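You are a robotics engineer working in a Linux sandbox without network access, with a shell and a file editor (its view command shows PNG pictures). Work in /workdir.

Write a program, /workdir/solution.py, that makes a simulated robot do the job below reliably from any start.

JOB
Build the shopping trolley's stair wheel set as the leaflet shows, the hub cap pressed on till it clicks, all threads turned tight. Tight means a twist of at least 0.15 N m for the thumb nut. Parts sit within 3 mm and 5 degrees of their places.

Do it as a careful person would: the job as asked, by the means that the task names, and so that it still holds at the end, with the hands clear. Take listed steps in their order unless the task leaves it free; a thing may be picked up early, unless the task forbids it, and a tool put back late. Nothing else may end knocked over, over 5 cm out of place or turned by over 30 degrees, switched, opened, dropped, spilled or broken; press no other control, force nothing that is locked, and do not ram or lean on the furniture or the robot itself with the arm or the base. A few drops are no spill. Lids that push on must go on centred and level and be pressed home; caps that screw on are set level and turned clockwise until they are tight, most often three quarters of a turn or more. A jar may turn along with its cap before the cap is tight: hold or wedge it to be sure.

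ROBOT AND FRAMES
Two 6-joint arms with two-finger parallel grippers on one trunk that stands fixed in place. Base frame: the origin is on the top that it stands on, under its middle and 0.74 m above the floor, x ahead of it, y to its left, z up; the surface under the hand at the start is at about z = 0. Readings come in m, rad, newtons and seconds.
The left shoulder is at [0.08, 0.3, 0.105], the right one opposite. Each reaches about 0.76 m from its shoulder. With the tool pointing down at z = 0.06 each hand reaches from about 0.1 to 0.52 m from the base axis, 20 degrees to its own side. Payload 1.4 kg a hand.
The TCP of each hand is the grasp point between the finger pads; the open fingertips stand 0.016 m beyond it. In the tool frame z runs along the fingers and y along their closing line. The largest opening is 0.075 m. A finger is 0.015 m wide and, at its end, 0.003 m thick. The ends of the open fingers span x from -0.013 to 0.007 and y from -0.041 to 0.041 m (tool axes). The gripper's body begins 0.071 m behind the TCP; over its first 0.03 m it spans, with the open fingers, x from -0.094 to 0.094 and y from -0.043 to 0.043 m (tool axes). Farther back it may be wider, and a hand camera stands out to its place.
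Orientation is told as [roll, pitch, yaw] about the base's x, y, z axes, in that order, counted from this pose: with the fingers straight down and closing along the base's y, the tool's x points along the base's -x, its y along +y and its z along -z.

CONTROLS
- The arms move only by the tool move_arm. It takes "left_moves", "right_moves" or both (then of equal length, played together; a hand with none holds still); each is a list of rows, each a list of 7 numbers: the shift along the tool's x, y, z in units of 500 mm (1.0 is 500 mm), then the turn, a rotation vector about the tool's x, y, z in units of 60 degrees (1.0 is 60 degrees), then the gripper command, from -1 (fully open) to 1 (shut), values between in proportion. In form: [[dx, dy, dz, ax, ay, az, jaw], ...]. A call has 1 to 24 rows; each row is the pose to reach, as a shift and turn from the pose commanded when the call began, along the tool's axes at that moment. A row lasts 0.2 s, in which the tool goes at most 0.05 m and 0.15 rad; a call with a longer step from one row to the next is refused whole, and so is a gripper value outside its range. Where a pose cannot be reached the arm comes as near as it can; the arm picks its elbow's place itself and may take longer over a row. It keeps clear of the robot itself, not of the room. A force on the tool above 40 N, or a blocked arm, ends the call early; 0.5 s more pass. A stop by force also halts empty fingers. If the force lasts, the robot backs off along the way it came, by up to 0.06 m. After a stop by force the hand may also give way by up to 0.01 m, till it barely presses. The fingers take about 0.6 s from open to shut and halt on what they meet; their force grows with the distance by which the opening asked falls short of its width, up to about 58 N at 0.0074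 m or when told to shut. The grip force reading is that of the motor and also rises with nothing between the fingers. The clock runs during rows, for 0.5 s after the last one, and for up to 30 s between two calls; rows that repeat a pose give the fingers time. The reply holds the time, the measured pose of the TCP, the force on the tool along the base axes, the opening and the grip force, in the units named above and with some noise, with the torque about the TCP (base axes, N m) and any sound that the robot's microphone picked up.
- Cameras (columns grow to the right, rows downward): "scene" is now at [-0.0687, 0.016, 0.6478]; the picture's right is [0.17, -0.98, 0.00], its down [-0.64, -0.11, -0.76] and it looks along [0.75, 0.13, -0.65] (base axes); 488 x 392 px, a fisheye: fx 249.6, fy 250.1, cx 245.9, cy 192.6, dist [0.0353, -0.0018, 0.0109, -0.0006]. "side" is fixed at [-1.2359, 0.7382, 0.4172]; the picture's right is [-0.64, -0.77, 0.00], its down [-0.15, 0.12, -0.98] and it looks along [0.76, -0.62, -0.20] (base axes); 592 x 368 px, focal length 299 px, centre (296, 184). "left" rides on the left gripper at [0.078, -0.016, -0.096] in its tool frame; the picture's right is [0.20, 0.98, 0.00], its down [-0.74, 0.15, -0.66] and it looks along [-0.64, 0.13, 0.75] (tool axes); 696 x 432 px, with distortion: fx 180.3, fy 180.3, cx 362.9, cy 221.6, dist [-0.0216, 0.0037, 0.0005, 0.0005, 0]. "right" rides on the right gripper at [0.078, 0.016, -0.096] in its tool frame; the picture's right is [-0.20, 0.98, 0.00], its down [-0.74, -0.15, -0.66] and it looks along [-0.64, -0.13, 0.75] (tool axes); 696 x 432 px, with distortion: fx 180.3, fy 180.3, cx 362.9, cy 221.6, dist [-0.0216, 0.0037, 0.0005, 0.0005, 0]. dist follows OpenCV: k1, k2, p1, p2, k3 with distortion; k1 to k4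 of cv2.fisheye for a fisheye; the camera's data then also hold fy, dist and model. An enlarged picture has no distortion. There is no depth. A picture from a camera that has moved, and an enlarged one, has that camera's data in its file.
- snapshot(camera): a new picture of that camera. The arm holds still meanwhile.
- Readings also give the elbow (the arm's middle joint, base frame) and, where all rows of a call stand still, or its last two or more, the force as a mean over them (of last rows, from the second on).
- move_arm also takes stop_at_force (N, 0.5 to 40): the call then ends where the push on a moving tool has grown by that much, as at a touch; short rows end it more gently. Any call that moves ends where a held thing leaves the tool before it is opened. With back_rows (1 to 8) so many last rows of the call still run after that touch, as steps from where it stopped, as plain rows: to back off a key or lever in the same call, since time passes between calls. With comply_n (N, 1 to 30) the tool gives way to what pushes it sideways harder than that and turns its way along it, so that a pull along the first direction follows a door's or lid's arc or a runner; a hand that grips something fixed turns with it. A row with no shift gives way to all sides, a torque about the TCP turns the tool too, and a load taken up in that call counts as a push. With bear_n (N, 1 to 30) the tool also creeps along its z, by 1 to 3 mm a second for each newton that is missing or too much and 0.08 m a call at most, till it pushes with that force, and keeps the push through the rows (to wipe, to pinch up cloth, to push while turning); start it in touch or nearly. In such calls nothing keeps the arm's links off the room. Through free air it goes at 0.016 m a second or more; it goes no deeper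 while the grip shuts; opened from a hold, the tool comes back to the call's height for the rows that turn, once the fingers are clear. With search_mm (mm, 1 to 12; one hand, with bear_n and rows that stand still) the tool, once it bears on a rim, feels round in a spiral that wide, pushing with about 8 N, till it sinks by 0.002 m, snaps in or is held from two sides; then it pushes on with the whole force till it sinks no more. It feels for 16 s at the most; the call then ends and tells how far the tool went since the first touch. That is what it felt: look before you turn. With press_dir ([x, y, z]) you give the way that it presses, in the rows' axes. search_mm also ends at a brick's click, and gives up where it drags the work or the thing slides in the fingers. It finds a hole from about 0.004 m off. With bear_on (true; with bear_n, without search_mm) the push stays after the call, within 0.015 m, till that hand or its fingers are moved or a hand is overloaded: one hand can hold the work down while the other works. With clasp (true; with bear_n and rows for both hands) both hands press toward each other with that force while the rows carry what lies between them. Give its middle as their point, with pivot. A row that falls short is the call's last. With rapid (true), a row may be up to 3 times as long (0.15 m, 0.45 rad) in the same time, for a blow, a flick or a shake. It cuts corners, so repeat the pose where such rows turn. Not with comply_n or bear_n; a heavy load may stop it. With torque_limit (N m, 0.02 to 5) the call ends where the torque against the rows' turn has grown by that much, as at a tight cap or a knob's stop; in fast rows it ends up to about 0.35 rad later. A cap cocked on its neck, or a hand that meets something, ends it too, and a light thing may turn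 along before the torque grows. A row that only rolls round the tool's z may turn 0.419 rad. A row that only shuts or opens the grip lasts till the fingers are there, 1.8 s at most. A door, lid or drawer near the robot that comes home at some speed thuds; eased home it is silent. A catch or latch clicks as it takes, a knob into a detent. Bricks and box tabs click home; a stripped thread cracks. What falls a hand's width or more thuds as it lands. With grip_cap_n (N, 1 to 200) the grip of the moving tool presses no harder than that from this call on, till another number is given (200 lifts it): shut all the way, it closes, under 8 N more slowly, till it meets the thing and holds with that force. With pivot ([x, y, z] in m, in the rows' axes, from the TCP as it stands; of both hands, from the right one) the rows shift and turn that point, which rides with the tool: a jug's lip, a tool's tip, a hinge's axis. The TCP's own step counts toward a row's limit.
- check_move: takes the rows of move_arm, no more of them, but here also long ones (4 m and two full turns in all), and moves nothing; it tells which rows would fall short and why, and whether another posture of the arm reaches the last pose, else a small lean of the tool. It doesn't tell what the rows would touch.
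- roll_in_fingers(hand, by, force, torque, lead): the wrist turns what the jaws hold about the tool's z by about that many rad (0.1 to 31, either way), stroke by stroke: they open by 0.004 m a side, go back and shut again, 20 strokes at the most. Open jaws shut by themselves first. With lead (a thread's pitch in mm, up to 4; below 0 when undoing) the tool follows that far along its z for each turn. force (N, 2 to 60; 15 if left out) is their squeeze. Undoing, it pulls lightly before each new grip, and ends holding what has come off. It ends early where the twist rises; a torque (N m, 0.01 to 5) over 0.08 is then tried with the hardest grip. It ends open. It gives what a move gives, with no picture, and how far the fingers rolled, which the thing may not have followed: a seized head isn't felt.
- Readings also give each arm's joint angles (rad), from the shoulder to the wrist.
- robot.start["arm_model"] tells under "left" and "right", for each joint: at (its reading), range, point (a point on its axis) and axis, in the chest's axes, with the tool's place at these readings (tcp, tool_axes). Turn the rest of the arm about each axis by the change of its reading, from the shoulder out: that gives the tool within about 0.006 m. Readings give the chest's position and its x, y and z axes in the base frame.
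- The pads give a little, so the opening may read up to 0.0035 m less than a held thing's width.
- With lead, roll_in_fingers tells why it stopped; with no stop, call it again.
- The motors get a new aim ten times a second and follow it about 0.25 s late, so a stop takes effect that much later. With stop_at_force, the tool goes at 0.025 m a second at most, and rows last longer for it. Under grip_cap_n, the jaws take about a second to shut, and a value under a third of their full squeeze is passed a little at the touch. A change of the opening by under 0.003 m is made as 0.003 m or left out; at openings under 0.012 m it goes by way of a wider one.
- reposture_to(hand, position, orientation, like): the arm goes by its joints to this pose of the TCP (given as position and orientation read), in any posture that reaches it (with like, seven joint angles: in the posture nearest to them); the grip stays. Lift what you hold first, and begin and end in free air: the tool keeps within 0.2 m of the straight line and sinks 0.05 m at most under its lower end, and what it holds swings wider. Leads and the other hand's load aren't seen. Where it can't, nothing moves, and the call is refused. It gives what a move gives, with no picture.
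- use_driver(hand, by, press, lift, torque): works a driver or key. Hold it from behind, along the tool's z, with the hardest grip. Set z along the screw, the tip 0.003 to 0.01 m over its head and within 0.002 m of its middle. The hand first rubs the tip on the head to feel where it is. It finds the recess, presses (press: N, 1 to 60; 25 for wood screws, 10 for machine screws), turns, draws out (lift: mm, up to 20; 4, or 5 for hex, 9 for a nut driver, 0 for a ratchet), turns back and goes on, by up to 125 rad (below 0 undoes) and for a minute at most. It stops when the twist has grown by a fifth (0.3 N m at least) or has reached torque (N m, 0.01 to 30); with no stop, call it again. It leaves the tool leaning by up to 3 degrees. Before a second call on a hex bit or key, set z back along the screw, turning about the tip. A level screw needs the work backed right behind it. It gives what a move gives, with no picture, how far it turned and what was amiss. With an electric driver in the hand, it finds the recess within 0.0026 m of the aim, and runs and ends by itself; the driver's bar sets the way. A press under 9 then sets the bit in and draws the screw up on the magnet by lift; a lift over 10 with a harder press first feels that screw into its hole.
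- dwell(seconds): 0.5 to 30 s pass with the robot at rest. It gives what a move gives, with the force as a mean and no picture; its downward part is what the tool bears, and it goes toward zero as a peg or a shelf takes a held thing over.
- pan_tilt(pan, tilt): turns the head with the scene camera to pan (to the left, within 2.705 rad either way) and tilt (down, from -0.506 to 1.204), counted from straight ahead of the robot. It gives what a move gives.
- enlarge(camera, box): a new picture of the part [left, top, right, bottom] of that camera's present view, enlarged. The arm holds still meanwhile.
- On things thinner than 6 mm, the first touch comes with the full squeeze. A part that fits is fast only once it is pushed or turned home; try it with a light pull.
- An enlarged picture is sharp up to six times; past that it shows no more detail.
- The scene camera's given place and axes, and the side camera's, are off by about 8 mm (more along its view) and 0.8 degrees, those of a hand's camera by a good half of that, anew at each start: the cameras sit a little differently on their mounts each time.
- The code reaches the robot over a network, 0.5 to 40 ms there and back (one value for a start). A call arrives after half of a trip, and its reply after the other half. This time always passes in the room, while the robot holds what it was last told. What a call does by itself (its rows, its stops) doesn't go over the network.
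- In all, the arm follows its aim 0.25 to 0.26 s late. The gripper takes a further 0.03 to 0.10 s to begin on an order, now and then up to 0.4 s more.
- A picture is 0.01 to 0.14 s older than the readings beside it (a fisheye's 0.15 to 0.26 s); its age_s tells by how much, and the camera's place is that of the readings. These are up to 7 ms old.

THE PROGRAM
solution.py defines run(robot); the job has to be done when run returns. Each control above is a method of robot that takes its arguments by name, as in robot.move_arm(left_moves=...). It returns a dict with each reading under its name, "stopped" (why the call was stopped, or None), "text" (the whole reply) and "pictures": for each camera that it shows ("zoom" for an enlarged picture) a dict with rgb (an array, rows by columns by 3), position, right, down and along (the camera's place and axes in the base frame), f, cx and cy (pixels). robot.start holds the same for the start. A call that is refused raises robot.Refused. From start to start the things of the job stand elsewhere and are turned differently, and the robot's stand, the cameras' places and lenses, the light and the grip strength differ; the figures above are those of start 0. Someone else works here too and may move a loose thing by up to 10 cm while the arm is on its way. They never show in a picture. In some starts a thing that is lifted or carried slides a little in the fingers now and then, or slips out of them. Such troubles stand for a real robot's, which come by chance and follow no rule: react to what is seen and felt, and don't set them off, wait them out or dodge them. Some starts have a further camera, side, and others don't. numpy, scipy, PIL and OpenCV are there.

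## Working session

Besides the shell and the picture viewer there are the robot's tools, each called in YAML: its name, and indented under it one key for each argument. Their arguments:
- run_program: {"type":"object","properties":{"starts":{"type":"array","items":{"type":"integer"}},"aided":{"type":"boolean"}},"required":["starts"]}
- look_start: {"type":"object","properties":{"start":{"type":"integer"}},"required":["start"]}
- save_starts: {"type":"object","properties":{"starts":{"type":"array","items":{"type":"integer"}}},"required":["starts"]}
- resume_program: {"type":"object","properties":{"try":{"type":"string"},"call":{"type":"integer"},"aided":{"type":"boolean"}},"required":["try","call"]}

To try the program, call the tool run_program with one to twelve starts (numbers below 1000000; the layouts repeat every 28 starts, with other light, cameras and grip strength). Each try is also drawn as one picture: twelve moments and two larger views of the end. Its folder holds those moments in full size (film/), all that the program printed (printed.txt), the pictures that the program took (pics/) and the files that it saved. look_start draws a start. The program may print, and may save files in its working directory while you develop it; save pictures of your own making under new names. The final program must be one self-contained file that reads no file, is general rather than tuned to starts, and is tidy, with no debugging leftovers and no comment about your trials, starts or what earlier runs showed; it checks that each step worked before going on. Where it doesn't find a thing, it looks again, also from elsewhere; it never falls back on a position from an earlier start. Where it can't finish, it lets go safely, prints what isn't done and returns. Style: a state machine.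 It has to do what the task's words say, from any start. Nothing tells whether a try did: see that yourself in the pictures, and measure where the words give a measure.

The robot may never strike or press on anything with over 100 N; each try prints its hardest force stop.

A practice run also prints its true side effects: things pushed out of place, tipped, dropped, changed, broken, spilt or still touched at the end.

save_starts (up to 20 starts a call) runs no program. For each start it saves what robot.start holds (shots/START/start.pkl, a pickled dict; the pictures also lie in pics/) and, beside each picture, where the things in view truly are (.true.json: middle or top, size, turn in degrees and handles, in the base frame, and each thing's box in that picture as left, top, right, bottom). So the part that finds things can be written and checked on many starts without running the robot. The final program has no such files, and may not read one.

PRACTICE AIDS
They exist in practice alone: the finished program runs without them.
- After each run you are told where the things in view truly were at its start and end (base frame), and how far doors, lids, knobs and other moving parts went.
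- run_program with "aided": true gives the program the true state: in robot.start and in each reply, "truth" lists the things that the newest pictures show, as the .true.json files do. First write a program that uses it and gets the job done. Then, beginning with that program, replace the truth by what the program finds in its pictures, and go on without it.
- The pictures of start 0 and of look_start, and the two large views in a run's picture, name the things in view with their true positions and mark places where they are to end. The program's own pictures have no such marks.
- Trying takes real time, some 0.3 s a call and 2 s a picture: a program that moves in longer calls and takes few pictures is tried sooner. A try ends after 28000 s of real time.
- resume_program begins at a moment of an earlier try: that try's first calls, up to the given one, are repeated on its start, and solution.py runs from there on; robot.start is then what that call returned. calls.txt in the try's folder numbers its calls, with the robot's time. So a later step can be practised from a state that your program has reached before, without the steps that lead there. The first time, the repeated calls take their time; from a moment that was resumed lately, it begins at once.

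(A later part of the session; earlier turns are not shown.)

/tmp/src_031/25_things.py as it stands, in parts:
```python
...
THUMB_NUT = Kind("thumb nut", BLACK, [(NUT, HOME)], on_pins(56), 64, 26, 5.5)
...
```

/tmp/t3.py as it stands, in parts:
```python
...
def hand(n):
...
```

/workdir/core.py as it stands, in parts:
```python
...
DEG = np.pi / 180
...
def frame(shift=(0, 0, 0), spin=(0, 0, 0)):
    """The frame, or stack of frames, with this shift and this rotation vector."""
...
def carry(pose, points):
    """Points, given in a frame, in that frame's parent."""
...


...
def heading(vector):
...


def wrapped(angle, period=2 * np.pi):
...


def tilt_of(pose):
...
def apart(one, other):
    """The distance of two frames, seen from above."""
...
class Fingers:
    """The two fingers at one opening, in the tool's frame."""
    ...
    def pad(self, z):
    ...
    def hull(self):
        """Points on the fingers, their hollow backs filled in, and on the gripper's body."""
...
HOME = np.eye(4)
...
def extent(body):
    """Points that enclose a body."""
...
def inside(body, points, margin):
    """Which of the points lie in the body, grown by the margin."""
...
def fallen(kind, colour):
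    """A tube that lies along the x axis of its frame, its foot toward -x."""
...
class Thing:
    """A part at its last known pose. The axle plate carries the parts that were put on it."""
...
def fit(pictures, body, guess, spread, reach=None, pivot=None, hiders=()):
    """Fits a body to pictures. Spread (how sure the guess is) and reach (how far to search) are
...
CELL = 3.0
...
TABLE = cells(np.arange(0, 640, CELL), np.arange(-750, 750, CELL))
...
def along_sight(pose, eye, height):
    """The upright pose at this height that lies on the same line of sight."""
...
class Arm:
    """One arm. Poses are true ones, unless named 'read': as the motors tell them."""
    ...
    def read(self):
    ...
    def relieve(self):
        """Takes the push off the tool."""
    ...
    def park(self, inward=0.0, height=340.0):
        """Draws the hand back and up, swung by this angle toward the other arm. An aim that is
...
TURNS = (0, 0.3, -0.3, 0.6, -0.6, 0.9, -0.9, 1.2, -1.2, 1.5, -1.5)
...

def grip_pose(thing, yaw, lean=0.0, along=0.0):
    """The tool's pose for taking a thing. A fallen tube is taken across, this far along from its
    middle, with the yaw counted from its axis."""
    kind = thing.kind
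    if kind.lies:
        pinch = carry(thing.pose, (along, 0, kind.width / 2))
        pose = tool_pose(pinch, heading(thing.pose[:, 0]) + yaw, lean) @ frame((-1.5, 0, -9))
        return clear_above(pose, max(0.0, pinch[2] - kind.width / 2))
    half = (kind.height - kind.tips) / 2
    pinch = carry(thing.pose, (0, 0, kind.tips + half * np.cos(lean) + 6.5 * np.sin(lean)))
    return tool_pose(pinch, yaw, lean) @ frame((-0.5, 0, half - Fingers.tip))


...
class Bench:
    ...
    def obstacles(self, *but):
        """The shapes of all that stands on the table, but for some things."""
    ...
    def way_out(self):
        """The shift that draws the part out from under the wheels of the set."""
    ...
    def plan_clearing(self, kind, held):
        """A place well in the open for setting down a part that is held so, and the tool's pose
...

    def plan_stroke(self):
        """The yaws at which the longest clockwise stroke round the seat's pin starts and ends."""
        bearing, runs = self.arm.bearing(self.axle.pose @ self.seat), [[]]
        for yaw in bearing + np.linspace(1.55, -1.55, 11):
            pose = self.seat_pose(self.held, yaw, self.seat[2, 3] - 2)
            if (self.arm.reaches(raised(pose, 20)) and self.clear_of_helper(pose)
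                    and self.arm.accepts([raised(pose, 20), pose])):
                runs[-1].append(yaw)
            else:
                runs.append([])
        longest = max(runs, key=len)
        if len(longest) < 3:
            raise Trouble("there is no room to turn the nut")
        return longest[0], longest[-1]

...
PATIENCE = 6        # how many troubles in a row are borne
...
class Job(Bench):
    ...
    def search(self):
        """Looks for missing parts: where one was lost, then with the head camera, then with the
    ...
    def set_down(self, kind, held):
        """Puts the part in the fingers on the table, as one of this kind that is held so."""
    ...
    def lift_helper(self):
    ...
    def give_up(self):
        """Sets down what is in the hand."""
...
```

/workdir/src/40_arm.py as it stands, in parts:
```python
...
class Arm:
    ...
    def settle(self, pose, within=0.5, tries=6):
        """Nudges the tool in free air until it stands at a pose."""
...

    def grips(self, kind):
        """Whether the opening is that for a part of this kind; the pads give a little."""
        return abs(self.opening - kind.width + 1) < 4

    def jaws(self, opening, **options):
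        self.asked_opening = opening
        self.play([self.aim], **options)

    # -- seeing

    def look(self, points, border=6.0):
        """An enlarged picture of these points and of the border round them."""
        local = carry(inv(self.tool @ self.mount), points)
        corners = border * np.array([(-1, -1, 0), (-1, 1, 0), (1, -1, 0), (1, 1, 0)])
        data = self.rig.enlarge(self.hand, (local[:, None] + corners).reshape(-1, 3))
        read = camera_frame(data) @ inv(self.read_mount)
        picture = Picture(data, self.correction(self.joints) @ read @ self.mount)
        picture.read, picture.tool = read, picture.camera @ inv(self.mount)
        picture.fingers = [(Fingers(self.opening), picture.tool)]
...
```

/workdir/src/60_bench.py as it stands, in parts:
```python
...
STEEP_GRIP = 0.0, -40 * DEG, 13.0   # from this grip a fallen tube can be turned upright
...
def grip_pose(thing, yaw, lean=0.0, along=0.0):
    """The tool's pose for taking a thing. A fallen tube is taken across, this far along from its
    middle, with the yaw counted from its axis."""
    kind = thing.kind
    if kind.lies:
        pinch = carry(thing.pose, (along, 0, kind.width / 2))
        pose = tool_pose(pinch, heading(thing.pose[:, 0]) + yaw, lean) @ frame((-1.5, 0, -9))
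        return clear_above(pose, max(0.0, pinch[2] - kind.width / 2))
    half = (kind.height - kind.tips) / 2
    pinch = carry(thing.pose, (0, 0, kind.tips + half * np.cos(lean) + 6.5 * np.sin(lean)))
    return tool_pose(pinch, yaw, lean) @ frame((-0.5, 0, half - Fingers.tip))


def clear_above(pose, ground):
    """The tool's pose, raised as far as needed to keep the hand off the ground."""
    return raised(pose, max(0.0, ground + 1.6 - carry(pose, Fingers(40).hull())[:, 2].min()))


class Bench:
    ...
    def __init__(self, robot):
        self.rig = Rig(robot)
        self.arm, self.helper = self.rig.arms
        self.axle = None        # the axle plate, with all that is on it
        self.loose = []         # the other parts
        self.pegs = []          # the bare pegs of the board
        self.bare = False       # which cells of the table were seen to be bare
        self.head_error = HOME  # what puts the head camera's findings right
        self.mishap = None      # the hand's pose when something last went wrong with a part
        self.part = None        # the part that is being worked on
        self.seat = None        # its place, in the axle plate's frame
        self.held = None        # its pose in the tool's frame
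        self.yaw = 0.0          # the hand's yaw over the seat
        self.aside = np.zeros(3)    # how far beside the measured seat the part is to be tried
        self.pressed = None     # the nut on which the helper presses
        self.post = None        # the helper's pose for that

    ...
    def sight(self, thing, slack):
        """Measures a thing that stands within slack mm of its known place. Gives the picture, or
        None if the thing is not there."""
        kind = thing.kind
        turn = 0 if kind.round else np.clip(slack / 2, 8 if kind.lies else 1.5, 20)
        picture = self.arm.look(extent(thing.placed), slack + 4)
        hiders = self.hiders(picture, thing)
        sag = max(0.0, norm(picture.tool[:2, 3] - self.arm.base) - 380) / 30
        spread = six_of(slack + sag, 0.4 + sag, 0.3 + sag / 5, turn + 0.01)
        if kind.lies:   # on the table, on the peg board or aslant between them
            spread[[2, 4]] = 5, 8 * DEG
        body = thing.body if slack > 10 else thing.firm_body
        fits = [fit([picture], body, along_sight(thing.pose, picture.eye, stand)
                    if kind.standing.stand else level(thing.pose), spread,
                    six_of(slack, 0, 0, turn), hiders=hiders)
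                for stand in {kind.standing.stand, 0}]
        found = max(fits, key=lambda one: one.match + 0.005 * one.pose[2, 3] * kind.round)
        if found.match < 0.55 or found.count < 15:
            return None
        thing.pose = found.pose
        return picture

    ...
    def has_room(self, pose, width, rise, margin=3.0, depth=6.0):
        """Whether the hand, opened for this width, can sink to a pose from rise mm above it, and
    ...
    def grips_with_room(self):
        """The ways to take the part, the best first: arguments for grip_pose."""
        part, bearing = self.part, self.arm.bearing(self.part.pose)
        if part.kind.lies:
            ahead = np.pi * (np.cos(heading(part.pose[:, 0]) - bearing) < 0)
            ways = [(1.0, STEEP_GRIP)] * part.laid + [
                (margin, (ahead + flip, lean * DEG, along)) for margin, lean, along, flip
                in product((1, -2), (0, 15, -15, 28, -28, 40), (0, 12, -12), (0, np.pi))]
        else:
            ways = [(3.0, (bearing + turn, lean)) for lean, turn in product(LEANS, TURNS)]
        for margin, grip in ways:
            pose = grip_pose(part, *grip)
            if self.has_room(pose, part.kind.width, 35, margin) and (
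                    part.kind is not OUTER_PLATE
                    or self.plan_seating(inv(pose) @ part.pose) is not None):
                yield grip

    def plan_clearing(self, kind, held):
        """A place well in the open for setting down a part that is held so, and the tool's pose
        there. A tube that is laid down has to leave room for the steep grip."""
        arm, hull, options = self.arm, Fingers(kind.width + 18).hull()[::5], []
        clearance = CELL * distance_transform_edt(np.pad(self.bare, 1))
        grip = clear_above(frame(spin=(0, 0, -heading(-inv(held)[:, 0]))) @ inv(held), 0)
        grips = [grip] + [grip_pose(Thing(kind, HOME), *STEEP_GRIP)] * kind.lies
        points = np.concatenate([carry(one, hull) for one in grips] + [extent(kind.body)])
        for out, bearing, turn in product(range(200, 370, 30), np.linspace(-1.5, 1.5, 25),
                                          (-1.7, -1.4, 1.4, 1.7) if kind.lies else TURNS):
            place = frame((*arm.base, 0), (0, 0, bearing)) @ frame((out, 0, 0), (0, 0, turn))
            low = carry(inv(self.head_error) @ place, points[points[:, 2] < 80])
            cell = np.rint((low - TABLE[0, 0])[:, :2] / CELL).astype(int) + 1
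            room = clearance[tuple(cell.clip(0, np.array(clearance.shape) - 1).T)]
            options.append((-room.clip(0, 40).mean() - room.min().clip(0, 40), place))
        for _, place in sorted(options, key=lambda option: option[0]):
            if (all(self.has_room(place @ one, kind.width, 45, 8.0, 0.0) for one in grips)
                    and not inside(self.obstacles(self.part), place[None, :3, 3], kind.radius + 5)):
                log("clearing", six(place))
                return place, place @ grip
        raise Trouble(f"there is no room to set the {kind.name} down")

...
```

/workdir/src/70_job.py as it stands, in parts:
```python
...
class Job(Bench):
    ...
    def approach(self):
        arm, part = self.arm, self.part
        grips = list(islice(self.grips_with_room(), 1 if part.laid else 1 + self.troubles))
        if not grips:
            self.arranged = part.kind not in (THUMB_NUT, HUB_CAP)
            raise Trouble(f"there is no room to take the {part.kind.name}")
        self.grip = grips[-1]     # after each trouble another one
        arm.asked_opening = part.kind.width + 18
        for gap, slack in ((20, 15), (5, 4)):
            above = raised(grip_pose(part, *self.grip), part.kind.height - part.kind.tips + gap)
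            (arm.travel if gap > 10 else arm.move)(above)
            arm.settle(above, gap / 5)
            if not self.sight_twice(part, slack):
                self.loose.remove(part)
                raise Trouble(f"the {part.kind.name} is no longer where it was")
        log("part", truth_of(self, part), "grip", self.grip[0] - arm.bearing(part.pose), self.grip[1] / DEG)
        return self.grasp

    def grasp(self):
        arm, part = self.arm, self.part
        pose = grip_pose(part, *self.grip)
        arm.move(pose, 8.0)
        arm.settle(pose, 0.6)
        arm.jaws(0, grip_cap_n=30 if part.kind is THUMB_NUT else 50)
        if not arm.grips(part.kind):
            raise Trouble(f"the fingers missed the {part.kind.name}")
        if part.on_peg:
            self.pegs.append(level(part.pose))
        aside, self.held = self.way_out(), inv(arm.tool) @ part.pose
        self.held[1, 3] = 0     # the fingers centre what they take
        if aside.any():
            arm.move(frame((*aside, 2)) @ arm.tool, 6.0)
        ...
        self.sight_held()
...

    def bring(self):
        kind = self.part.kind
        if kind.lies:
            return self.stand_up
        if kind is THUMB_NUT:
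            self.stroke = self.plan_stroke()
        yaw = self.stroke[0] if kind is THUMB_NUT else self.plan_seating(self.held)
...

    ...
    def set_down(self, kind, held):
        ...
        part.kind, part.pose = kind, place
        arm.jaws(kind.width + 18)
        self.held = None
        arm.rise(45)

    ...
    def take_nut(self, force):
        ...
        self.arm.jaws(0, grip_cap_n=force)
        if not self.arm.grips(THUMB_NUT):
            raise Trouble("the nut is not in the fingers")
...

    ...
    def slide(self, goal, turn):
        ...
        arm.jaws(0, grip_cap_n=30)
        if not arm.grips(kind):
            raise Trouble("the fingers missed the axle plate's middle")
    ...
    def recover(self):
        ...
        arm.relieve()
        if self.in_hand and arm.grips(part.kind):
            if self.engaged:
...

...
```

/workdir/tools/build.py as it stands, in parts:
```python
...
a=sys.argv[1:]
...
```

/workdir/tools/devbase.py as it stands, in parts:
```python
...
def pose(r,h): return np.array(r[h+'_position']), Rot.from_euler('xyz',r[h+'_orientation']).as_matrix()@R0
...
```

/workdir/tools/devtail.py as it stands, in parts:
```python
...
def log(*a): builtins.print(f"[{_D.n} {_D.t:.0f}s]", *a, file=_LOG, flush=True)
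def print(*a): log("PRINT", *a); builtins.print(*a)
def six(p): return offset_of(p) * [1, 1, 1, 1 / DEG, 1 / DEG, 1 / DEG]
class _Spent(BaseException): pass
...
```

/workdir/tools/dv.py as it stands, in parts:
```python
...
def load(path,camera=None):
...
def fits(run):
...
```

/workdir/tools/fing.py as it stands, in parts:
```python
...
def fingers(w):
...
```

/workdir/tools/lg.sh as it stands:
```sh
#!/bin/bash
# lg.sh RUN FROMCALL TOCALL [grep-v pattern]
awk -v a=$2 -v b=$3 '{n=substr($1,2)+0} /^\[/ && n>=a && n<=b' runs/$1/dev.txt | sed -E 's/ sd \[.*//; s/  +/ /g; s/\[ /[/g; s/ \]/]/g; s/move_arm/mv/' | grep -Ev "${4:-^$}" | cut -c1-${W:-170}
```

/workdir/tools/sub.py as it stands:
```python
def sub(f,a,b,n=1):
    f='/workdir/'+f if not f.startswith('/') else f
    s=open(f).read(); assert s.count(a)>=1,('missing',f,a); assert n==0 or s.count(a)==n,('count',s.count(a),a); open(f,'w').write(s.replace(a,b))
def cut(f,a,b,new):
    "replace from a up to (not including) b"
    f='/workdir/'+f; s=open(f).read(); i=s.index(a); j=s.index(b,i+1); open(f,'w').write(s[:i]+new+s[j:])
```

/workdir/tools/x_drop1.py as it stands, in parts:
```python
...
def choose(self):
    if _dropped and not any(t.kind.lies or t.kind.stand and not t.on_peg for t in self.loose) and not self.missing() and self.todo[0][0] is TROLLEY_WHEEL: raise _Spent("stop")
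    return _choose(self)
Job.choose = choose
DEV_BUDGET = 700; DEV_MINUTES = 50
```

```bash
cd /workdir && cat > /tmp/lie.py <<'EOF'
import sys; sys.path.insert(0,'/workdir/tools')
from dv import *
import re
for s in (140,141,142,143,144,145,146,157,161,165):
    run=f'runs/032_start{s}'; F=fits(run); done=set(); txt=open(run+'/dev.txt').read()
    for k,f in F.items():
        if not f['who'].startswith('sight<') or len(f['body'])!=1 or abs(f['body'][0][1][0,2])<0.9 or f['call'] in done: continue
        done.add(f['call'])
        if f['reach'][0]<20: continue
        p=load(f['path'],f['camera']); old=[g for g in F.values() if g['call']==f['call']]
        out=[]
        for stand,dz,dp in ((0,1.5,1),(12,1.5,1),(6,4,8)):
            sp=f['spread'].copy(); sp[[2,4]]=dz,dp*DEG
            r=fit([p],f['body'],along_sight(f['guess'],p.eye,stand),sp,f['reach'],hiders=f['hiders'])
            out.append('z%5.1f t%2.0f m%.2f'%(r.pose[2,3],tilt_of(r.pose)/DEG,r.match))
        m=re.search(r'\[%d .*\n(?:.*\n){0,5}?.*verified (\w+) fallen.*(T.*)'%f['call'],txt)
        print(s,f['call'],' | '.join(out),'old z',[round(g['pose'][2,3],1) for g in old],m.groups() if m else '')
EOF
timeout 550 python3 /tmp/lie.py
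```

```text
140 272 z  0.4 t 0 m0.74 | z 12.0 t 0 m0.52 | z  1.4 t 0 m0.69 old z [np.float64(0.5), np.float64(2.0)] ('True', 'T(9,-6,0.3|z0 y51)')
141 256 z  0.5 t 1 m0.61 | z 12.6 t 0 m0.72 | z  6.8 t 7 m0.72 old z [np.float64(6.4), np.float64(9.2)] ('True', 'T(14,-4,-6.8|z10 y-1)')
142 269 z -0.2 t 0 m0.92 | z 11.1 t 1 m0.53 | z  0.5 t 0 m0.92 old z [np.float64(-0.6), np.float64(0.9)] ('True', 'T(16,-7,2.6|z-3 y-84)')
143 264 z  0.1 t 0 m0.86 | z 11.6 t 0 m0.43 | z  1.3 t 1 m0.74 old z [np.float64(0.7), np.float64(1.4)] ('True', 'T(-3,-0,0.6|z0 y53)')
145 266 z -0.1 t 0 m0.70 | z 12.0 t 1 m0.74 | z  9.3 t 1 m0.68 old z [np.float64(-0.2), np.float64(10.5)] ('True', 'T(11,-0,-0.6|z-2 y-167)')
146 159 z  0.1 t 0 m0.67 | z 12.4 t 0 m0.43 | z  2.0 t 1 m0.65 old z [np.float64(-3.0), np.float64(2.2)] ('True', 'T(6,-4,2.1|z-2 y-16)')
157 245 z -0.3 t 0 m0.86 | z 11.7 t 0 m0.39 | z  0.4 t 3 m0.86 old z [np.float64(-0.2), np.float64(0.6)] ('True', 'T(5,-0,3.9|z-3 y-163)')
161 235 z  0.1 t 0 m0.88 | z 11.3 t 0 m0.46 | z  0.4 t 0 m0.88 old z [np.float64(-0.1), np.float64(0.6)] ('True', 'T(11,-3,3.0|z-3 y-55)')
165 240 z  0.2 t 0 m0.87 | z 11.5 t 0 m0.43 | z -0.6 t 3 m0.81 old z [np.float64(-1.2), np.float64(0.6)] ('True', 'T(2,-2,3.5|z-2 y97)')
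165 316 z  0.6 t 0 m0.87 | z 11.5 t 0 m0.42 | z  1.1 t 0 m0.87 old z [np.float64(0.6), np.float64(1.3)] ('True', 'T(3,-2,3.7|z-3 y120)')
```

```bash
cd /workdir && grep -n "grips(\|kind.width" src/40_arm.py src/60_bench.py src/70_job.py tools/*.py | grep -v "^tools/solution" | cut -c1-150; cat > /tmp/ed.py <<'EOF'
import sys; sys.path.insert(0,'/workdir/tools')
from sub import sub,cut
A,B,J,T='src/40_arm.py','src/60_bench.py','src/70_job.py','src/25_things.py'
sub(A,'''    def grips(self, kind):
        """Whether the opening is that for a part of this kind; the pads give a little."""
        return abs(self.opening - kind.width + 1) < 4
''','''    def grips(self, width):
        """Whether the opening is that for a part of this width; the pads give a little."""
        return abs(self.opening - width + 1) < 4
''')
sub(B,'''    """The tool's pose for taking a thing. A fallen tube is taken across, this far along from its
    middle, with the yaw counted from its axis."""''','''    """The tool's pose for taking a thing. A fallen tube is taken this far along from its middle,
    with the yaw counted from its axis."""''')
sub(B,'''def clear_above(pose, ground):''','''def grip_width(kind, yaw):
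    """The width between the fingers. A fallen tube is taken across or by its ends."""
    return kind.standing.height if kind.lies and abs(np.cos(yaw)) < 0.5 else kind.width


def clear_above(pose, ground):''')
sub(B,'''        self.held = None        # its pose in the tool's frame
''','''        self.held = None        # its pose in the tool's frame
        self.width = 0.0        # its width between the fingers
''')
sub(B,'''    # -- seeing

    def scan(self, kinds):''','''    def over_board(self, pose):
        pegs = self.pegs + [thing.pose for thing in self.loose if thing.on_peg]
        return any(apart((one + other) / 2, pose) < 24 for one, other in product(pegs, pegs))

    # -- seeing

    def scan(self, kinds):''')
sub(B,'''            spread[[2, 4]] = 5, 8 * DEG
''','''            spread[[2, 4]] = 2.5, 5 * DEG
''')
sub(B,'''        found = max(fits, key=lambda one: one.match + 0.005 * one.pose[2, 3] * kind.round)
''','''        if kind.lies:
            fits = [one for one in fits if (one.pose[2, 3] > 6) == self.over_board(one.pose)] or fits
        found = max(fits, key=lambda one: one.match + 0.005 * one.pose[2, 3] * kind.round)
''')
sub(B,'if not arm.grips(kind):','if not arm.grips(self.width):')
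cut(B,'''            ways = [(1.0, STEEP_GRIP)] * part.laid + [''','''        else:
            ways = [(3.0,''','''            places = [*product((0, np.pi), (0, 12, -12)), (np.pi / 2, 0), (-np.pi / 2, 0)]
            ways = [(1.0, STEEP_GRIP)] * part.laid + [
                (margin, (ahead + turn, lean * DEG, along)) for margin, lean, (turn, along)
                in product((1, -2), (0, 15, -15, 28, -28, 40), places)]
''')
sub(B,'if self.has_room(pose, part.kind.width, 35, margin) and (','if self.has_room(pose, grip_width(part.kind, grip[0]), 35, margin) and (')
sub(B,'Fingers(kind.width + 18).hull()[::5], []','Fingers(self.width + 18).hull()[::5], []')
sub(B,'''        grip = clear_above(frame(spin=(0, 0, -heading(-inv(held)[:, 0]))) @ inv(held), 0)
''','''        yaw = heading(-inv(held)[:, 0])
        grip = clear_above(frame(spin=(0, 0, kind.lies * wrapped(yaw, np.pi) - yaw)) @ inv(held), 0)
''')
sub(B,'self.has_room(place @ one, kind.width, 45, 8.0, 0.0)','self.has_room(place @ one, self.width, 45, 8.0, 0.0)')
sub(J,'''        arm.asked_opening = part.kind.width + 18
''','''        self.width = grip_width(part.kind, self.grip[0])
        arm.asked_opening = self.width + 18
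''')
sub(J,'''        arm.settle(pose, 0.6)
        arm.jaws(0, grip_cap_n=30 if part.kind is THUMB_NUT else 50)
        if not arm.grips(part.kind):''','''        arm.settle(pose, 0.6, 2 if part.kind.lies else 6)   # so low, the hand may touch the table
        arm.jaws(0, grip_cap_n=30 if part.kind is THUMB_NUT else 50)
        if not arm.grips(self.width):''')
sub(J,'''        arm.jaws(kind.width + 18)
        self.held = None''','''        arm.jaws(self.width + 18)
        self.held = None''')
sub(J,'self.arm.grips(THUMB_NUT)','self.arm.grips(THUMB_NUT.width)')
sub(J,'if not arm.grips(kind):','if not arm.grips(kind.width):')
sub(J,'self.in_hand and arm.grips(part.kind)','self.in_hand and arm.grips(self.width)')
EOF
python3 /tmp/ed.py; grep -n -A22 "def tighten" src/70_job.py; grep -n "tight" src/25_things.py; grep -n -A3 "Not done" src/70_job.py
```

```text
src/40_arm.py:308:    def grips(self, kind):
src/40_arm.py:310:        return abs(self.opening - kind.width + 1) < 4
src/60_bench.py:16:        pinch = carry(thing.pose, (along, 0, kind.width / 2))
src/60_bench.py:18:        return clear_above(pose, max(0.0, pinch[2] - kind.width / 2))
src/60_bench.py:142:        if not arm.grips(kind):
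src/60_bench.py:222:            if self.has_room(self.seat_pose(held, yaw, height), kind.width,
src/60_bench.py:239:            if self.has_room(pose, part.kind.width, 35, margin) and (
src/60_bench.py:247:        arm, hull, options = self.arm, Fingers(kind.width + 18).hull()[::5], []
src/60_bench.py:260:            if (all(self.has_room(place @ one, kind.width, 45, 8.0, 0.0) for one in grips)
src/70_job.py:176:        arm.asked_opening = part.kind.width + 18
src/70_job.py:193:        if not arm.grips(part.kind):
src/70_job.py:247:        arm.jaws(kind.width + 18)
src/70_job.py:332:        arm.jaws(part.kind.width + 12)
src/70_job.py:394:        if not self.arm.grips(THUMB_NUT):
src/70_job.py:494:                    and (axle.carried or self.has_room(ends[0], kind.width, 40))):
src/70_job.py:498:        arm.asked_opening = kind.width + 18
src/70_job.py:508:        if not arm.grips(kind):
src/70_job.py:515:        arm.jaws(kind.width + 12)
src/70_job.py:568:        if self.in_hand and arm.grips(part.kind):
tools/x_drop.py:9:        arm.move(pose if arm.reaches(pose) else raised(arm.tool, 5), 10.0); arm.jaws(kind.width + 25); arm.jaws(0)
tools/x_drop1.py:10:        arm.move(pose if arm.reaches(pose) else raised(arm.tool, 5), 10.0); arm.jaws(kind.width + 25); arm.jaws(0)
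444:    def tighten(self):
445-        """Turns the nut on with a hard grip, in steps that get shorter as the twist grows."""
446-        arm, nut = self.arm, self.part
447-        running, grown = np.clip(np.median(self.running or [0.06]), 0.02, 0.1), 0.0
448-        for _ in range(8):
449-            height = self.take_nut(50)
450-            for _ in range(25):
451-                step = np.clip(0.6 * (TIGHT - grown) / THREAD_STIFFNESS, 0.12, 0.5)
452-                if nut.tight or self.yaw - step < self.stroke[1] - 0.05:
453-                    break
454-                self.turn_to(self.yaw - step, height - 1)
455-                if arm.twist - running > TIGHT:
456-                    self.rig.call("dwell", seconds=0.5)
457-                    nut.tight = arm.twist - running > TIGHT - 0.03
458-                grown = max(grown, arm.twist - running)
459-                log("TWIST %.2f %.2f" % (self.yaw - self.stroke[0], arm.twist - running))
460-            self.leave_nut()
461-            if nut.tight:
462-                self.troubles = 0
463-                arm.rise(30)
464-                return self.choose
465-        raise Trouble("the nut does not get tight")
466-
71:    tight: bool = False
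39:            print(f"Not done: one {kind.name} is not put on.")
40-        for _ in self.slack_nuts():
41:            print("Not done: one thumb nut is not tight.")
42-
43-    def slack_nuts(self):
44-        return [part for part in (self.axle.carried if self.axle else [])
```

```bash
cd /workdir && python3 - <<'EOF'
import sys; sys.path.insert(0,'/workdir/tools')
from sub import sub
J='src/70_job.py'
sub(J,'''                log("TWIST %.2f %.2f" % (self.yaw - self.stroke[0], arm.twist - running))
''','''                log("TWIST %.2f %.2f" % (self.yaw - self.stroke[0], arm.twist - running))
            if nut.tight:
                print(f"A thumb nut is tight: it holds {arm.twist - running:.2f} N m.")
''')
sub('tools/x_drop1.py','raise _Spent("stop")','log("DEV STOP"); return None')
sub('tools/x_drop1.py','DEV_BUDGET = 700','''_print = print
def print(*a):
    if not str(a[0]).startswith("Not done") or "bush" in a[0] or "spacer" in a[0]: _print(*a)
Job.width = 0.0
DEV_BUDGET = 700''')
open('tools/x_done.py','w').write('_dropped.append(1)\n')
EOF
python3 tools/build.py dev tools/x_drop1.py tools/x_done.py --resume runs/032_start141 250 && python3 tools/lint.py core.py
```

```text
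unused []
undefined []
attr set never read ['__doc__']
local unused edges {'eye'}
long [(1163, 101)]
```

resume_program:
  try: "032_start141"
  call: 250
  aided: true

```text
start 141: the program ran to its end; ended at 363 s after 96 calls; force stops 0; side effects: none; picture: runs/033_start141/film.png
truly, at the start (base frame, m): axle plate middle [0.242, 0.314, 0.032], turned -98.0 degrees; spacer tube middle [0.13, -0.002, 0.033], turned 162.0 degrees; brass bush middle [0.175, 0.141, 0.033], turned 162.0 degrees; trolley wheel middle [0.164, 0.472, 0.02], turned 146.0 degrees; brass bush middle [0.161, 0.095, 0.033], turned 162.0 degrees; trolley wheel middle [0.277, 0.491, 0.02], turned -177.0 degrees; brass bush middle [0.146, 0.049, 0.033], turned 162.0 degrees; trolley wheel middle [0.291, 0.599, 0.02], turned 167.0 degrees; outer plate middle [0.316, 0.123, 0.01], turned -82.0 degrees; thumb nut middle [0.359, 0.464, 0.009], turned 173.0 degrees; thumb nut middle [0.351, 0.328, 0.009], turned -150.0 degrees; thumb nut middle [0.332, 0.419, 0.009], turned -167.0 degrees; hub cap middle [0.475, 0.034, 0.008], turned -172.0 degrees; centre post middle [0.42, -0.305, 0.04], turned 180.0 degrees; flan mould middle [0.35, -0.26, 0.025], turned 180.0 degrees; carrying knob middle [0.43, -0.22, 0.011], turned -180.0 degrees
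truly, at the end (base frame, m): axle plate middle [0.265, 0.285, 0.032], turned -97.0 degrees; spacer tube middle [0.25, 0.287, 0.028], turned -126.0 degrees; brass bush middle [0.227, 0.342, 0.028], turned -132.0 degrees; trolley wheel middle [0.164, 0.472, 0.02], turned 146.0 degrees; brass bush middle [0.214, 0.239, 0.028], turned -140.0 degrees; trolley wheel middle [0.277, 0.491, 0.02], turned -177.0 degrees; brass bush middle [0.31, 0.28, 0.028], turned -90.0 degrees; trolley wheel middle [0.291, 0.599, 0.02], turned 167.0 degrees; outer plate middle [0.316, 0.123, 0.01], turned -82.0 degrees; thumb nut middle [0.359, 0.464, 0.009], turned 173.0 degrees; thumb nut middle [0.351, 0.328, 0.009], turned -150.0 degrees; thumb nut middle [0.332, 0.419, 0.009], turned -167.0 degrees; hub cap middle [0.475, 0.034, 0.008], turned -172.0 degrees; leaflet middle [0.578, 0.299, 0.133], turned -97.0 degrees; peg board middle [0.152, 0.067, 0.012], turned -108.0 degrees; centre post middle [0.42, -0.305, 0.04], turned 180.0 degrees
```

```bash
cd /workdir && grep "STATE\|PRINT\|part T\|verified\|clearing\|held" runs/033_start141/dev.txt | cut -c1-110 | head -24; python3 - <<'EOF'
import sys; sys.path.insert(0,'/workdir/tools')
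from sub import sub
sub('src/60_bench.py','''            fits = [one for one in fits if (one.pose[2, 3] > 6) == self.over_board(one.pose)] or fits
''','''            fits = [one for one in fits
                    if (one.pose[2, 3] > 6) == self.over_board(one.pose)] or fits
''')
EOF
python3 tools/build.py dev tools/x_drop1.py tools/x_done.py --resume runs/032_start165 310
```

```text
[250 0s] STATE search 
[253 266s] STATE choose 
[253 266s] STATE verify 
[257 269s] verified True fallen brass bush T(11,0,2.3|z10 y-1)
[257 269s] STATE choose 
[257 269s] STATE approach fallen brass bush
[264 274s] part T(9,-0,2.7|z10 y-1) grip -0.46438795359554574 0.0
[264 274s] STATE grasp fallen brass bush
[268 279s]   fit 22 sight_held<grasp match 0.97 n 35 step [ 0.63 -0.17  0.61 -0.03  0.02 -0.38] sd [0.34 0.15 
[268 279s] held [   1.95   -0.17   17.58 -126.74 -126.29   -0.94] moved [ 0.64 -0.17  0.61]
[268 279s] STATE bring fallen brass bush
[268 279s] STATE stand_up fallen brass bush
[272 279s] clearing [409.9 299.9   0.   -0.   -0.  -97.4]
[281 294s] STATE choose fallen brass bush
[281 294s] STATE approach fallen brass bush
[288 302s] part T(10,-2,3.0|z-2 y83) grip 0.007175781669199964 -40.0
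[288 302s] STATE grasp fallen brass bush
[294 309s]   fit 27 sight_held<grasp match 0.93 n 39 step [ 0.37 -0.06  1.28 -0.04  0.9   0.51] sd [0.32 0.19 
[294 309s] STATE bring fallen brass bush
[294 309s] STATE stand_up fallen brass bush
[295 309s] clearing [ 385.58  171.7     0.     -0.     -0.   -107.43]
[304 324s] STATE choose brass bush
[304 324s] STATE approach brass bush
[313 334s] part T(10,-1,-0.1|z0 y0) grip 0.30424534505673795 0.0
```

resume_program:
  try: "032_start165"
  call: 310
  aided: true

```text
start 165: the program ran to its end; ended at 352 s after 35 calls; force stops 0; side effects: stair bush1 is still touched; picture: runs/034_start165/film.png
truly, at the start (base frame, m): axle plate middle [0.305, 0.171, 0.032], turned -88.0 degrees; spacer tube middle [0.186, 0.029, 0.033], turned -146.0 degrees; brass bush middle [0.102, 0.153, 0.033], turned -146.0 degrees; trolley wheel middle [0.253, 0.375, 0.02], turned 153.0 degrees; brass bush middle [0.129, 0.113, 0.033], turned -146.0 degrees; trolley wheel middle [0.225, 0.488, 0.02], turned 165.0 degrees; brass bush middle [0.156, 0.074, 0.033], turned -146.0 degrees; trolley wheel middle [0.446, 0.479, 0.02], turned -172.0 degrees; outer plate middle [0.306, 0.016, 0.01], turned -96.0 degrees; thumb nut middle [0.365, 0.35, 0.009], turned 160.0 degrees; thumb nut middle [0.421, 0.21, 0.009], turned 162.0 degrees; thumb nut middle [0.452, 0.304, 0.009], turned 145.0 degrees; hub cap middle [0.432, -0.064, 0.008], turned 157.0 degrees; flan mould middle [0.35, -0.27, 0.025], turned 180.0 degrees; carrying knob middle [0.43, -0.32, 0.011], turned -180.0 degrees; flan mould middle [0.35, -0.36, 0.025], turned 180.0 degrees
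truly, at the end (base frame, m): axle plate middle [0.306, 0.168, 0.032], turned -103.0 degrees; spacer tube middle [0.29, 0.172, 0.028], turned -110.0 degrees; trolley wheel middle [0.253, 0.375, 0.02], turned 153.0 degrees; brass bush middle [0.097, 0.113, 0.115], turned 30.0 degrees; trolley wheel middle [0.225, 0.488, 0.02], turned 165.0 degrees; brass bush middle [0.273, 0.229, 0.028], turned -116.0 degrees; trolley wheel middle [0.446, 0.479, 0.02], turned -172.0 degrees; outer plate middle [0.306, 0.016, 0.01], turned -96.0 degrees; thumb nut middle [0.365, 0.35, 0.009], turned 160.0 degrees; thumb nut middle [0.421, 0.21, 0.009], turned 162.0 degrees; thumb nut middle [0.452, 0.304, 0.009], turned 145.0 degrees; hub cap middle [0.432, -0.064, 0.008], turned 157.0 degrees; peg board middle [0.146, 0.09, 0.012], turned -57.0 degrees; flan mould middle [0.35, -0.27, 0.025], turned 180.0 degrees; flan mould middle [0.35, -0.36, 0.025], turned 180.0 degrees; centre post middle [0.42, -0.405, 0.04], turned 180.0 degrees
In 'stand_up': there is no room to set the fallen brass bush down.
In 'stand_up': there is no room to set the fallen brass bush down.
In 'stand_up': there is no room to set the fallen brass bush down.
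In 'stand_up': there is no room to set the fallen brass bush down.
In 'stand_up': there is no room to set the fallen brass bush down.
In 'stand_up': there is no room to set the fallen brass bush down.
In 'give_up': there is no room to set the fallen brass bush down.
Not done: one brass bush is not put on.
```

```bash
cd /workdir && grep -n -A22 "def plan_clearing" src/60_bench.py && grep -n -A14 "def run(self" src/70_job.py && grep -n -A18 "def set_down" src/70_job.py && grep -n -A16 "def give_up" src/70_job.py && grep -n -A18 "def grasp" src/70_job.py
```

```text
258:    def plan_clearing(self, kind, held):
259-        """A place well in the open for setting down a part that is held so, and the tool's pose
260-        there. A tube that is laid down has to leave room for the steep grip."""
261-        arm, hull, options = self.arm, Fingers(self.width + 18).hull()[::5], []
262-        clearance = CELL * distance_transform_edt(np.pad(self.bare, 1))
263-        yaw = heading(-inv(held)[:, 0])
264-        grip = clear_above(frame(spin=(0, 0, kind.lies * wrapped(yaw, np.pi) - yaw)) @ inv(held), 0)
265-        grips = [grip] + [grip_pose(Thing(kind, HOME), *STEEP_GRIP)] * kind.lies
266-        points = np.concatenate([carry(one, hull) for one in grips] + [extent(kind.body)])
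267-        for out, bearing, turn in product(range(200, 370, 30), np.linspace(-1.5, 1.5, 25),
268-                                          (-1.7, -1.4, 1.4, 1.7) if kind.lies else TURNS):
269-            place = frame((*arm.base, 0), (0, 0, bearing)) @ frame((out, 0, 0), (0, 0, turn))
270-            low = carry(inv(self.head_error) @ place, points[points[:, 2] < 80])
271-            cell = np.rint((low - TABLE[0, 0])[:, :2] / CELL).astype(int) + 1
272-            room = clearance[tuple(cell.clip(0, np.array(clearance.shape) - 1).T)]
273-            options.append((-room.clip(0, 40).mean() - room.min().clip(0, 40), place))
274-        for _, place in sorted(options, key=lambda option: option[0]):
275-            if (all(self.has_room(place @ one, self.width, 45, 8.0, 0.0) for one in grips)
276-                    and not inside(self.obstacles(self.part), place[None, :3, 3], kind.radius + 5)):
277-                log("clearing", six(place))
278-                return place, place @ grip
279-        raise Trouble(f"there is no room to set the {kind.name} down")
280-
27:    def run(self, state):
28-        for _ in range(2000):
29-            try:
30-                state = state()
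31-            except Trouble as trouble:
32-                print(f"In '{state.__name__}': {trouble}.")
33-                self.troubles += 1
34-                state = (None if state in (self.give_up, self.finish) else
35-                         self.recover if self.troubles <= PATIENCE else self.give_up)
36-            if state is None:
37-                break
38-        for kind, _ in self.todo:
39-            print(f"Not done: one {kind.name} is not put on.")
40-        for _ in self.slack_nuts():
41-            print("Not done: one thumb nut is not tight.")
236:    def set_down(self, kind, held):
237-        """Puts the part in the fingers on the table, as one of this kind that is held so."""
238-        arm, part = self.arm, self.part
239-        place, pose = self.plan_clearing(kind, held)
240-        arm.travel(raised(pose, 15))
241-        arm.settle(raised(pose, 5), 1.0)
242-        free = max(arm.push, 0)
243-        for height in (2, 0) if kind.lies else (2, 0, -2, -4):
244-            if arm.push < free + 3:
245-                arm.nudge(raised(pose, height))
246-        log("set down", six(inv(place) @ arm.tool @ held), "push", arm.push)
247-        part.kind, part.pose = kind, place
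248-        arm.jaws(self.width + 18)
249-        self.held = None
250-        arm.rise(45)
251-
252-    def align(self):
253-        """Brings the part's foot right over its seat, by the hand's camera."""
254-        arm, hover = self.arm, self.part.kind.entry + 3
588:    def give_up(self):
589-        """Sets down what is in the hand."""
590-        arm = self.arm
591-        arm.relieve()
592-        if self.in_hand and not self.engaged:
593-            self.set_down(self.part.kind, self.held)
594-        arm.jaws(min(arm.opening + 14, Arm.OPEN))
595-        return self.finish
596-
597-    def finish(self):
598-        self.lift_helper()
599-        self.arm.park()
600-
601-
602-def run(robot):
603-    job = Job(robot)
604-    job.run(job.survey)
188:    def grasp(self):
189-        arm, part = self.arm, self.part
190-        pose = grip_pose(part, *self.grip)
191-        arm.move(pose, 8.0)
192-        arm.settle(pose, 0.6, 2 if part.kind.lies else 6)   # so low, the hand may touch the table
193-        arm.jaws(0, grip_cap_n=30 if part.kind is THUMB_NUT else 50)
194-        if not arm.grips(self.width):
195-            raise Trouble(f"the fingers missed the {part.kind.name}")
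196-        if part.on_peg:
197-            self.pegs.append(level(part.pose))
198-        aside, self.held = self.way_out(), inv(arm.tool) @ part.pose
199-        self.held[1, 3] = 0     # the fingers centre what they take
200-        if aside.any():
201-            arm.move(frame((*aside, 2)) @ arm.tool, 6.0)
202-        arm.move(raised(arm.tool, 35), 6.0)
203-        self.sight_held()
204-        return self.bring
205-
206-    def bring(self):
```

```bash
cd /workdir && cat > /tmp/ed.py <<'EOF'
import sys; sys.path.insert(0,'/workdir/tools')
from sub import sub,cut
B,J='src/60_bench.py','src/70_job.py'
cut(B,'    def plan_clearing(self, kind, held):','    def plan_stroke(self):','''    def plan_clearing(self, kind, held):
        """Plans to set down, well in the open, a part that is held so. A tube that is laid down has
        to leave room for the steep grip. Gives None if there is no such place."""
        arm, hull, options = self.arm, Fingers(self.width + 18).hull()[::5], []
        clearance = CELL * distance_transform_edt(np.pad(self.bare, 1))
        yaw = heading(-inv(held)[:, 0])
        for turn in (-1.7, -1.4, 1.4, 1.7) if kind.lies else TURNS:
            new_yaw = wrapped(yaw + turn / 2, np.pi) - turn / 2 if kind.lies else 0
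            grips = [clear_above(frame(spin=(0, 0, new_yaw - yaw)) @ inv(held), 0)]
            grips += [grip_pose(Thing(kind, HOME), *STEEP_GRIP)] * kind.lies
            points = np.concatenate([carry(one, hull) for one in grips] + [extent(kind.body)])
            for out, bearing in product(range(200, 370, 30), np.linspace(-1.5, 1.5, 25)):
                place = frame((*arm.base, 0), (0, 0, bearing)) @ frame((out, 0, 0), (0, 0, turn))
                low = carry(inv(self.head_error) @ place, points[points[:, 2] < 80])
                cell = np.rint((low - TABLE[0, 0])[:, :2] / CELL).astype(int) + 1
                room = clearance[tuple(cell.clip(0, np.array(clearance.shape) - 1).T)].clip(0, 40)
                options.append((room.mean() + room.min(), place, grips))
        for _, place, grips in sorted(options, key=lambda option: -option[0]):
            if (all(self.has_room(place @ one, self.width, 45, 8.0, 0.0) for one in grips)
                    and not inside(self.obstacles(self.part), place[None, :3, 3], kind.radius + 5)):
                log("clearing", six(place))
                return Stand(kind, place, place @ grips[0])
        return None

''')
sub(B,'''

def grip_pose(thing, yaw, lean=0.0, along=0.0):''','''
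Stand = namedtuple("Stand", "kind place tool")
Stand.__doc__ = """A part on the table, and the pose of the tool that has it there."""


def grip_pose(thing, yaw, lean=0.0, along=0.0):''')
sub(B,'''        self.width = 0.0        # its width between the fingers
''','''        self.width = 0.0        # its width between the fingers
        self.taken = None       # where it was taken
''')
sub(J,'''        aside, self.held = self.way_out(), inv(arm.tool) @ part.pose
''','''        self.taken = Stand(part.kind, part.pose, arm.tool)
        aside, self.held = self.way_out(), inv(arm.tool) @ part.pose
''')
sub(J,'''        """Puts the part in the fingers on the table, as one of this kind that is held so."""
''','''        """Puts the part in the fingers in the open, as one of this kind that is held so; failing
        that, back where it was taken."""
''')
sub(J,'place, pose = self.plan_clearing(kind, held)','kind, place, pose = self.plan_clearing(kind, held) or self.taken')
sub(J,'''                state = (None if state in (self.give_up, self.finish) else
                         self.recover if self.troubles <= PATIENCE else self.give_up)
''','''                state = self.after_trouble(state)
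''')
sub(J,'''    def slack_nuts(self):''','''    def after_trouble(self, state):
        if state == self.finish:
            return None
        if state == self.give_up:
            return self.finish
        return self.recover if self.troubles <= PATIENCE else self.give_up

    def slack_nuts(self):''')
cut(J,'    def give_up(self):','\n\ndef run(robot):','''    def give_up(self):
        """Sets down what is in the hand."""
        self.arm.relieve()
        if self.in_hand and not self.engaged:
            self.set_down(self.part.kind, self.held)
        return self.finish

    def finish(self):
        """Lets go, and draws both hands clear."""
        self.arm.jaws(min(self.arm.opening + 14, Arm.OPEN))
        self.lift_helper()
        self.arm.park()
''')
EOF
python3 /tmp/ed.py && python3 tools/build.py dev tools/x_drop1.py tools/x_done.py --resume runs/032_start165 310 && python3 tools/lint.py core.py
```

```text
unused []
undefined []
attr set never read ['__doc__']
local unused edges {'eye'}
long []
```

resume_program:
  try: "032_start165"
  call: 310
  aided: true

```text
start 165: the program ran to its end; ended at 376 s after 56 calls; force stops 0; side effects: none; picture: runs/035_start165/film.png
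truly, at the start (base frame, m): axle plate middle [0.305, 0.171, 0.032], turned -88.0 degrees; spacer tube middle [0.186, 0.029, 0.033], turned -146.0 degrees; brass bush middle [0.102, 0.153, 0.033], turned -146.0 degrees; trolley wheel middle [0.253, 0.375, 0.02], turned 153.0 degrees; brass bush middle [0.129, 0.113, 0.033], turned -146.0 degrees; trolley wheel middle [0.225, 0.488, 0.02], turned 165.0 degrees; brass bush middle [0.156, 0.074, 0.033], turned -146.0 degrees; trolley wheel middle [0.446, 0.479, 0.02], turned -172.0 degrees; outer plate middle [0.306, 0.016, 0.01], turned -96.0 degrees; thumb nut middle [0.365, 0.35, 0.009], turned 160.0 degrees; thumb nut middle [0.421, 0.21, 0.009], turned 162.0 degrees; thumb nut middle [0.452, 0.304, 0.009], turned 145.0 degrees; hub cap middle [0.432, -0.064, 0.008], turned 157.0 degrees; flan mould middle [0.35, -0.27, 0.025], turned 180.0 degrees; carrying knob middle [0.43, -0.32, 0.011], turned -180.0 degrees; flan mould middle [0.35, -0.36, 0.025], turned 180.0 degrees
truly, at the end (base frame, m): axle plate middle [0.306, 0.168, 0.032], turned -103.0 degrees; spacer tube middle [0.29, 0.172, 0.028], turned -110.0 degrees; brass bush middle [0.349, 0.159, 0.028], turned -115.0 degrees; trolley wheel middle [0.253, 0.375, 0.02], turned 153.0 degrees; brass bush middle [0.098, 0.103, 0.007], turned 29.0 degrees; trolley wheel middle [0.225, 0.488, 0.02], turned 165.0 degrees; brass bush middle [0.273, 0.229, 0.028], turned -116.0 degrees; trolley wheel middle [0.446, 0.479, 0.02], turned -172.0 degrees; outer plate middle [0.306, 0.016, 0.01], turned -96.0 degrees; thumb nut middle [0.365, 0.35, 0.009], turned 160.0 degrees; thumb nut middle [0.421, 0.21, 0.009], turned 162.0 degrees; thumb nut middle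 [0.452, 0.304, 0.009], turned 145.0 degrees; hub cap middle [0.432, -0.064, 0.008], turned 157.0 degrees; leaflet middle [0.611, 0.244, 0.133], turned -88.0 degrees; flan mould middle [0.35, -0.27, 0.025], turned 180.0 degrees; flan mould middle [0.35, -0.36, 0.025], turned 180.0 degrees
In 'approach': there is no room to take the fallen brass bush.
In 'approach': there is no room to take the fallen brass bush.
In 'approach': there is no room to take the fallen brass bush.
In 'approach': there is no room to take the fallen brass bush.
In 'approach': there is no room to take the fallen brass bush.
In 'approach': there is no room to take the fallen brass bush.
Not done: one brass bush is not put on.
```

```bash
cd /workdir && tools/lg.sh 035_start165 317 337 "STATE (choose|recover)" | head -50; echo; tools/lg.sh 034_start165 317 330 "STATE (choose|recover)" | grep -v " mv " | head -12
```

```text
[317 311s] fit 14 sight<verify match 0.87 n 60 step [0.27 -0.06 0.42 0. 0.57 0.01]
[317 311s] fit 15 sight<verify match 0.52 n 36 step [-1.65 0.4 -5.45 -0. -2.79 -0.23]
[317 311s] verified True fallen brass bush T(3,-2,3.4|z-3 y120)
[317 311s] STATE approach fallen brass bush
[320 316s] mv 19 [102.7 104.6 52.7] F [-0.3, 0.1, 0.7] M [0.03, -0.01, -0.01] w 59.8 0.1 
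[321 316s] fit 16 sight<sight_twice match 0.71 n 41 step [0.74 0.52 0.79 -0. -1.57 -1.83]
[321 316s] fit 17 sight<sight_twice match 0.49 n 30 step [-0.71 10.02 -9.06 -0. -3.96 0.47]
[322 318s] mv 2 [102.4 104.9 39.6] F [-0.1, 0.0, 1.3] M [0.05, -0.02, 0.0] w 59.8 0.0 
[323 318s] mv 2 [102.4 104.3 38.6] F [-1.0, -0.6, 1.2] M [-0.01, -0.01, 0.07] w 59.8 0.1 
[324 318s] fit 18 sight<sight_twice match 0.58 n 34 step [0.18 -2.1 1.15 0. -2.58 -1.03]
[324 318s] fit 19 sight<sight_twice match 0.42 n 22 step [0.81 1.32 -3.79 -0. -0.29 2.83]
[324 318s] part T(3,-1,4.1|z-3 y120) grip 2.9404907072035895 14.999999999999998
[324 318s] STATE grasp fallen brass bush
[325 320s] mv 4 [103.1 104.3 20.6] F [-1.1, -0.8, 1.4] M [0.03, 0.0, 0.05] w 59.8 0.1 
[326 321s] mv 2 [103.6 104.5 19.] F [-1.4, 1.1, 1.0] M [-0.04, -0.05, -0.01] w 59.8 0.1 
[327 322s] mv 1 {'grip_cap_n': 50} [103.9 104.4 19.1] F [-0.4, -1.0, -0.1] M [0.02, -0.02, 0.0] w 41.8 50.5 
[328 325s] mv 9 [103.9 107.5 52.6] F [0.3, -0.6, -1.0] M [-0.01, -0.01, 0.01] w 41.8 51.1 
[329 325s] fit 20 sight_held<grasp match 1.00 n 28 step [-1.1 -0. 0.71 -0.14 -0.28 0.8]
[329 325s] SLID [1.83 0.06 17.8 120.78 -119.92 -17.62] moved [-1.13 0.06 0.73]
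[329 325s] STATE bring fallen brass bush
[329 325s] STATE stand_up fallen brass bush
[330 329s] mv 9 [103.5 104.5 36.5] F [-1.6, 0.0, 0.3] M [0.0, 0.0, 0.02] w 41.8 51.1 
[331 331s] mv 4 [103.3 104.3 23.6] F [-0.9, -0.5, 1.3] M [0.04, 0.04, -0.01] w 41.8 50.7 
[332 332s] mv 2 [104.3 104.4 21.6] F [-0.8, -0.8, 1.0] M [0.03, 0.0, -0.02] w 41.8 51.3 
[333 332s] mv 2 [104.3 105. 19.5] F [0.7, 0.3, 0.0] M [0.02, 0.0, -0.02] w 41.8 51.1 
[333 332s] set down [-0.08 0.65 0.01 0.25 0.35 -0.63] push 0.0
[334 334s] mv 1 [104.2 104.8 19.5] F [-0.4, 0.1, 0.7] M [0.01, 0.03, -0.02] w 59.8 0.0 
[335 335s] mv 7 [105.8 106.7 62.9] F [-0.7, 0.8, -0.6] M [0.01, 0.0, -0.01] w 59.8 0.1 
[335 335s] STATE approach fallen brass bush
[335 335s] PRINT In 'approach': there is no room to take the fallen brass bush.
[336 337s] mv 2 [106.5 106.7 63.] F [-1.3, -0.2, -0.8] M [-0.07, -0.03, 0.02] w 59.8 0.1 
[337 338s] mv 2 [107. 106.8 63.] F [0.4, 0.1, 0.5] M [0.03, -0.02, 0.02] w 59.8 0.1 

[317 310s] fit 13 sight<verify match 0.88 n 61 step [0.34 -0.09 0.55 0. 0.45 -0.01]
[317 310s] fit 14 sight<verify match 0.54 n 37 step [-2.08 0.42 -6.07 -0. -2.33 -0.15]
[317 310s] verified True fallen brass bush T(3,-2,3.5|z-3 y120)
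[317 310s] STATE approach fallen brass bush
[321 316s] fit 15 sight<sight_twice match 0.64 n 37 step [0.44 0.26 0.87 -0. -1.41 -1.72]
[321 316s] fit 16 sight<sight_twice match 0.50 n 29 step [-1.59 0.38 -1.01 -0. -0.36 -0.49]
[323 317s] fit 17 sight<sight_twice match 0.61 n 36 step [0.35 -2.16 1.12 0. -2.41 -0.99]
[323 317s] fit 18 sight<sight_twice match 0.44 n 22 step [2.6 -2.78 0.06 0. -0.23 1.46]
[323 317s] part T(3,-1,4.1|z-3 y120) grip 2.9400384385108858 14.999999999999998
[323 317s] STATE grasp fallen brass bush
[328 323s] fit 19 sight_held<grasp match 1.00 n 30 step [-1.56 -0.08 0.78 -0.14 -0.34 0.91]
[328 323s] SLID [2.08 -0. 17.85 120.59 -120.04 -17.79] moved [-1.6 -0. 0.8]
```

```bash
cd /workdir && python3 - <<'EOF'
import sys; sys.path.insert(0,'/workdir/tools')
from sub import sub
sub('src/60_bench.py','carry(pose, Fingers(40).hull())[:, 2].min()))','carry(pose, Fingers(60).hull())[:, 2].min()))')
EOF
python3 tools/build.py dev tools/x_drop1.py tools/x_done.py --resume runs/032_start165 310
```

```text
(no output)
```

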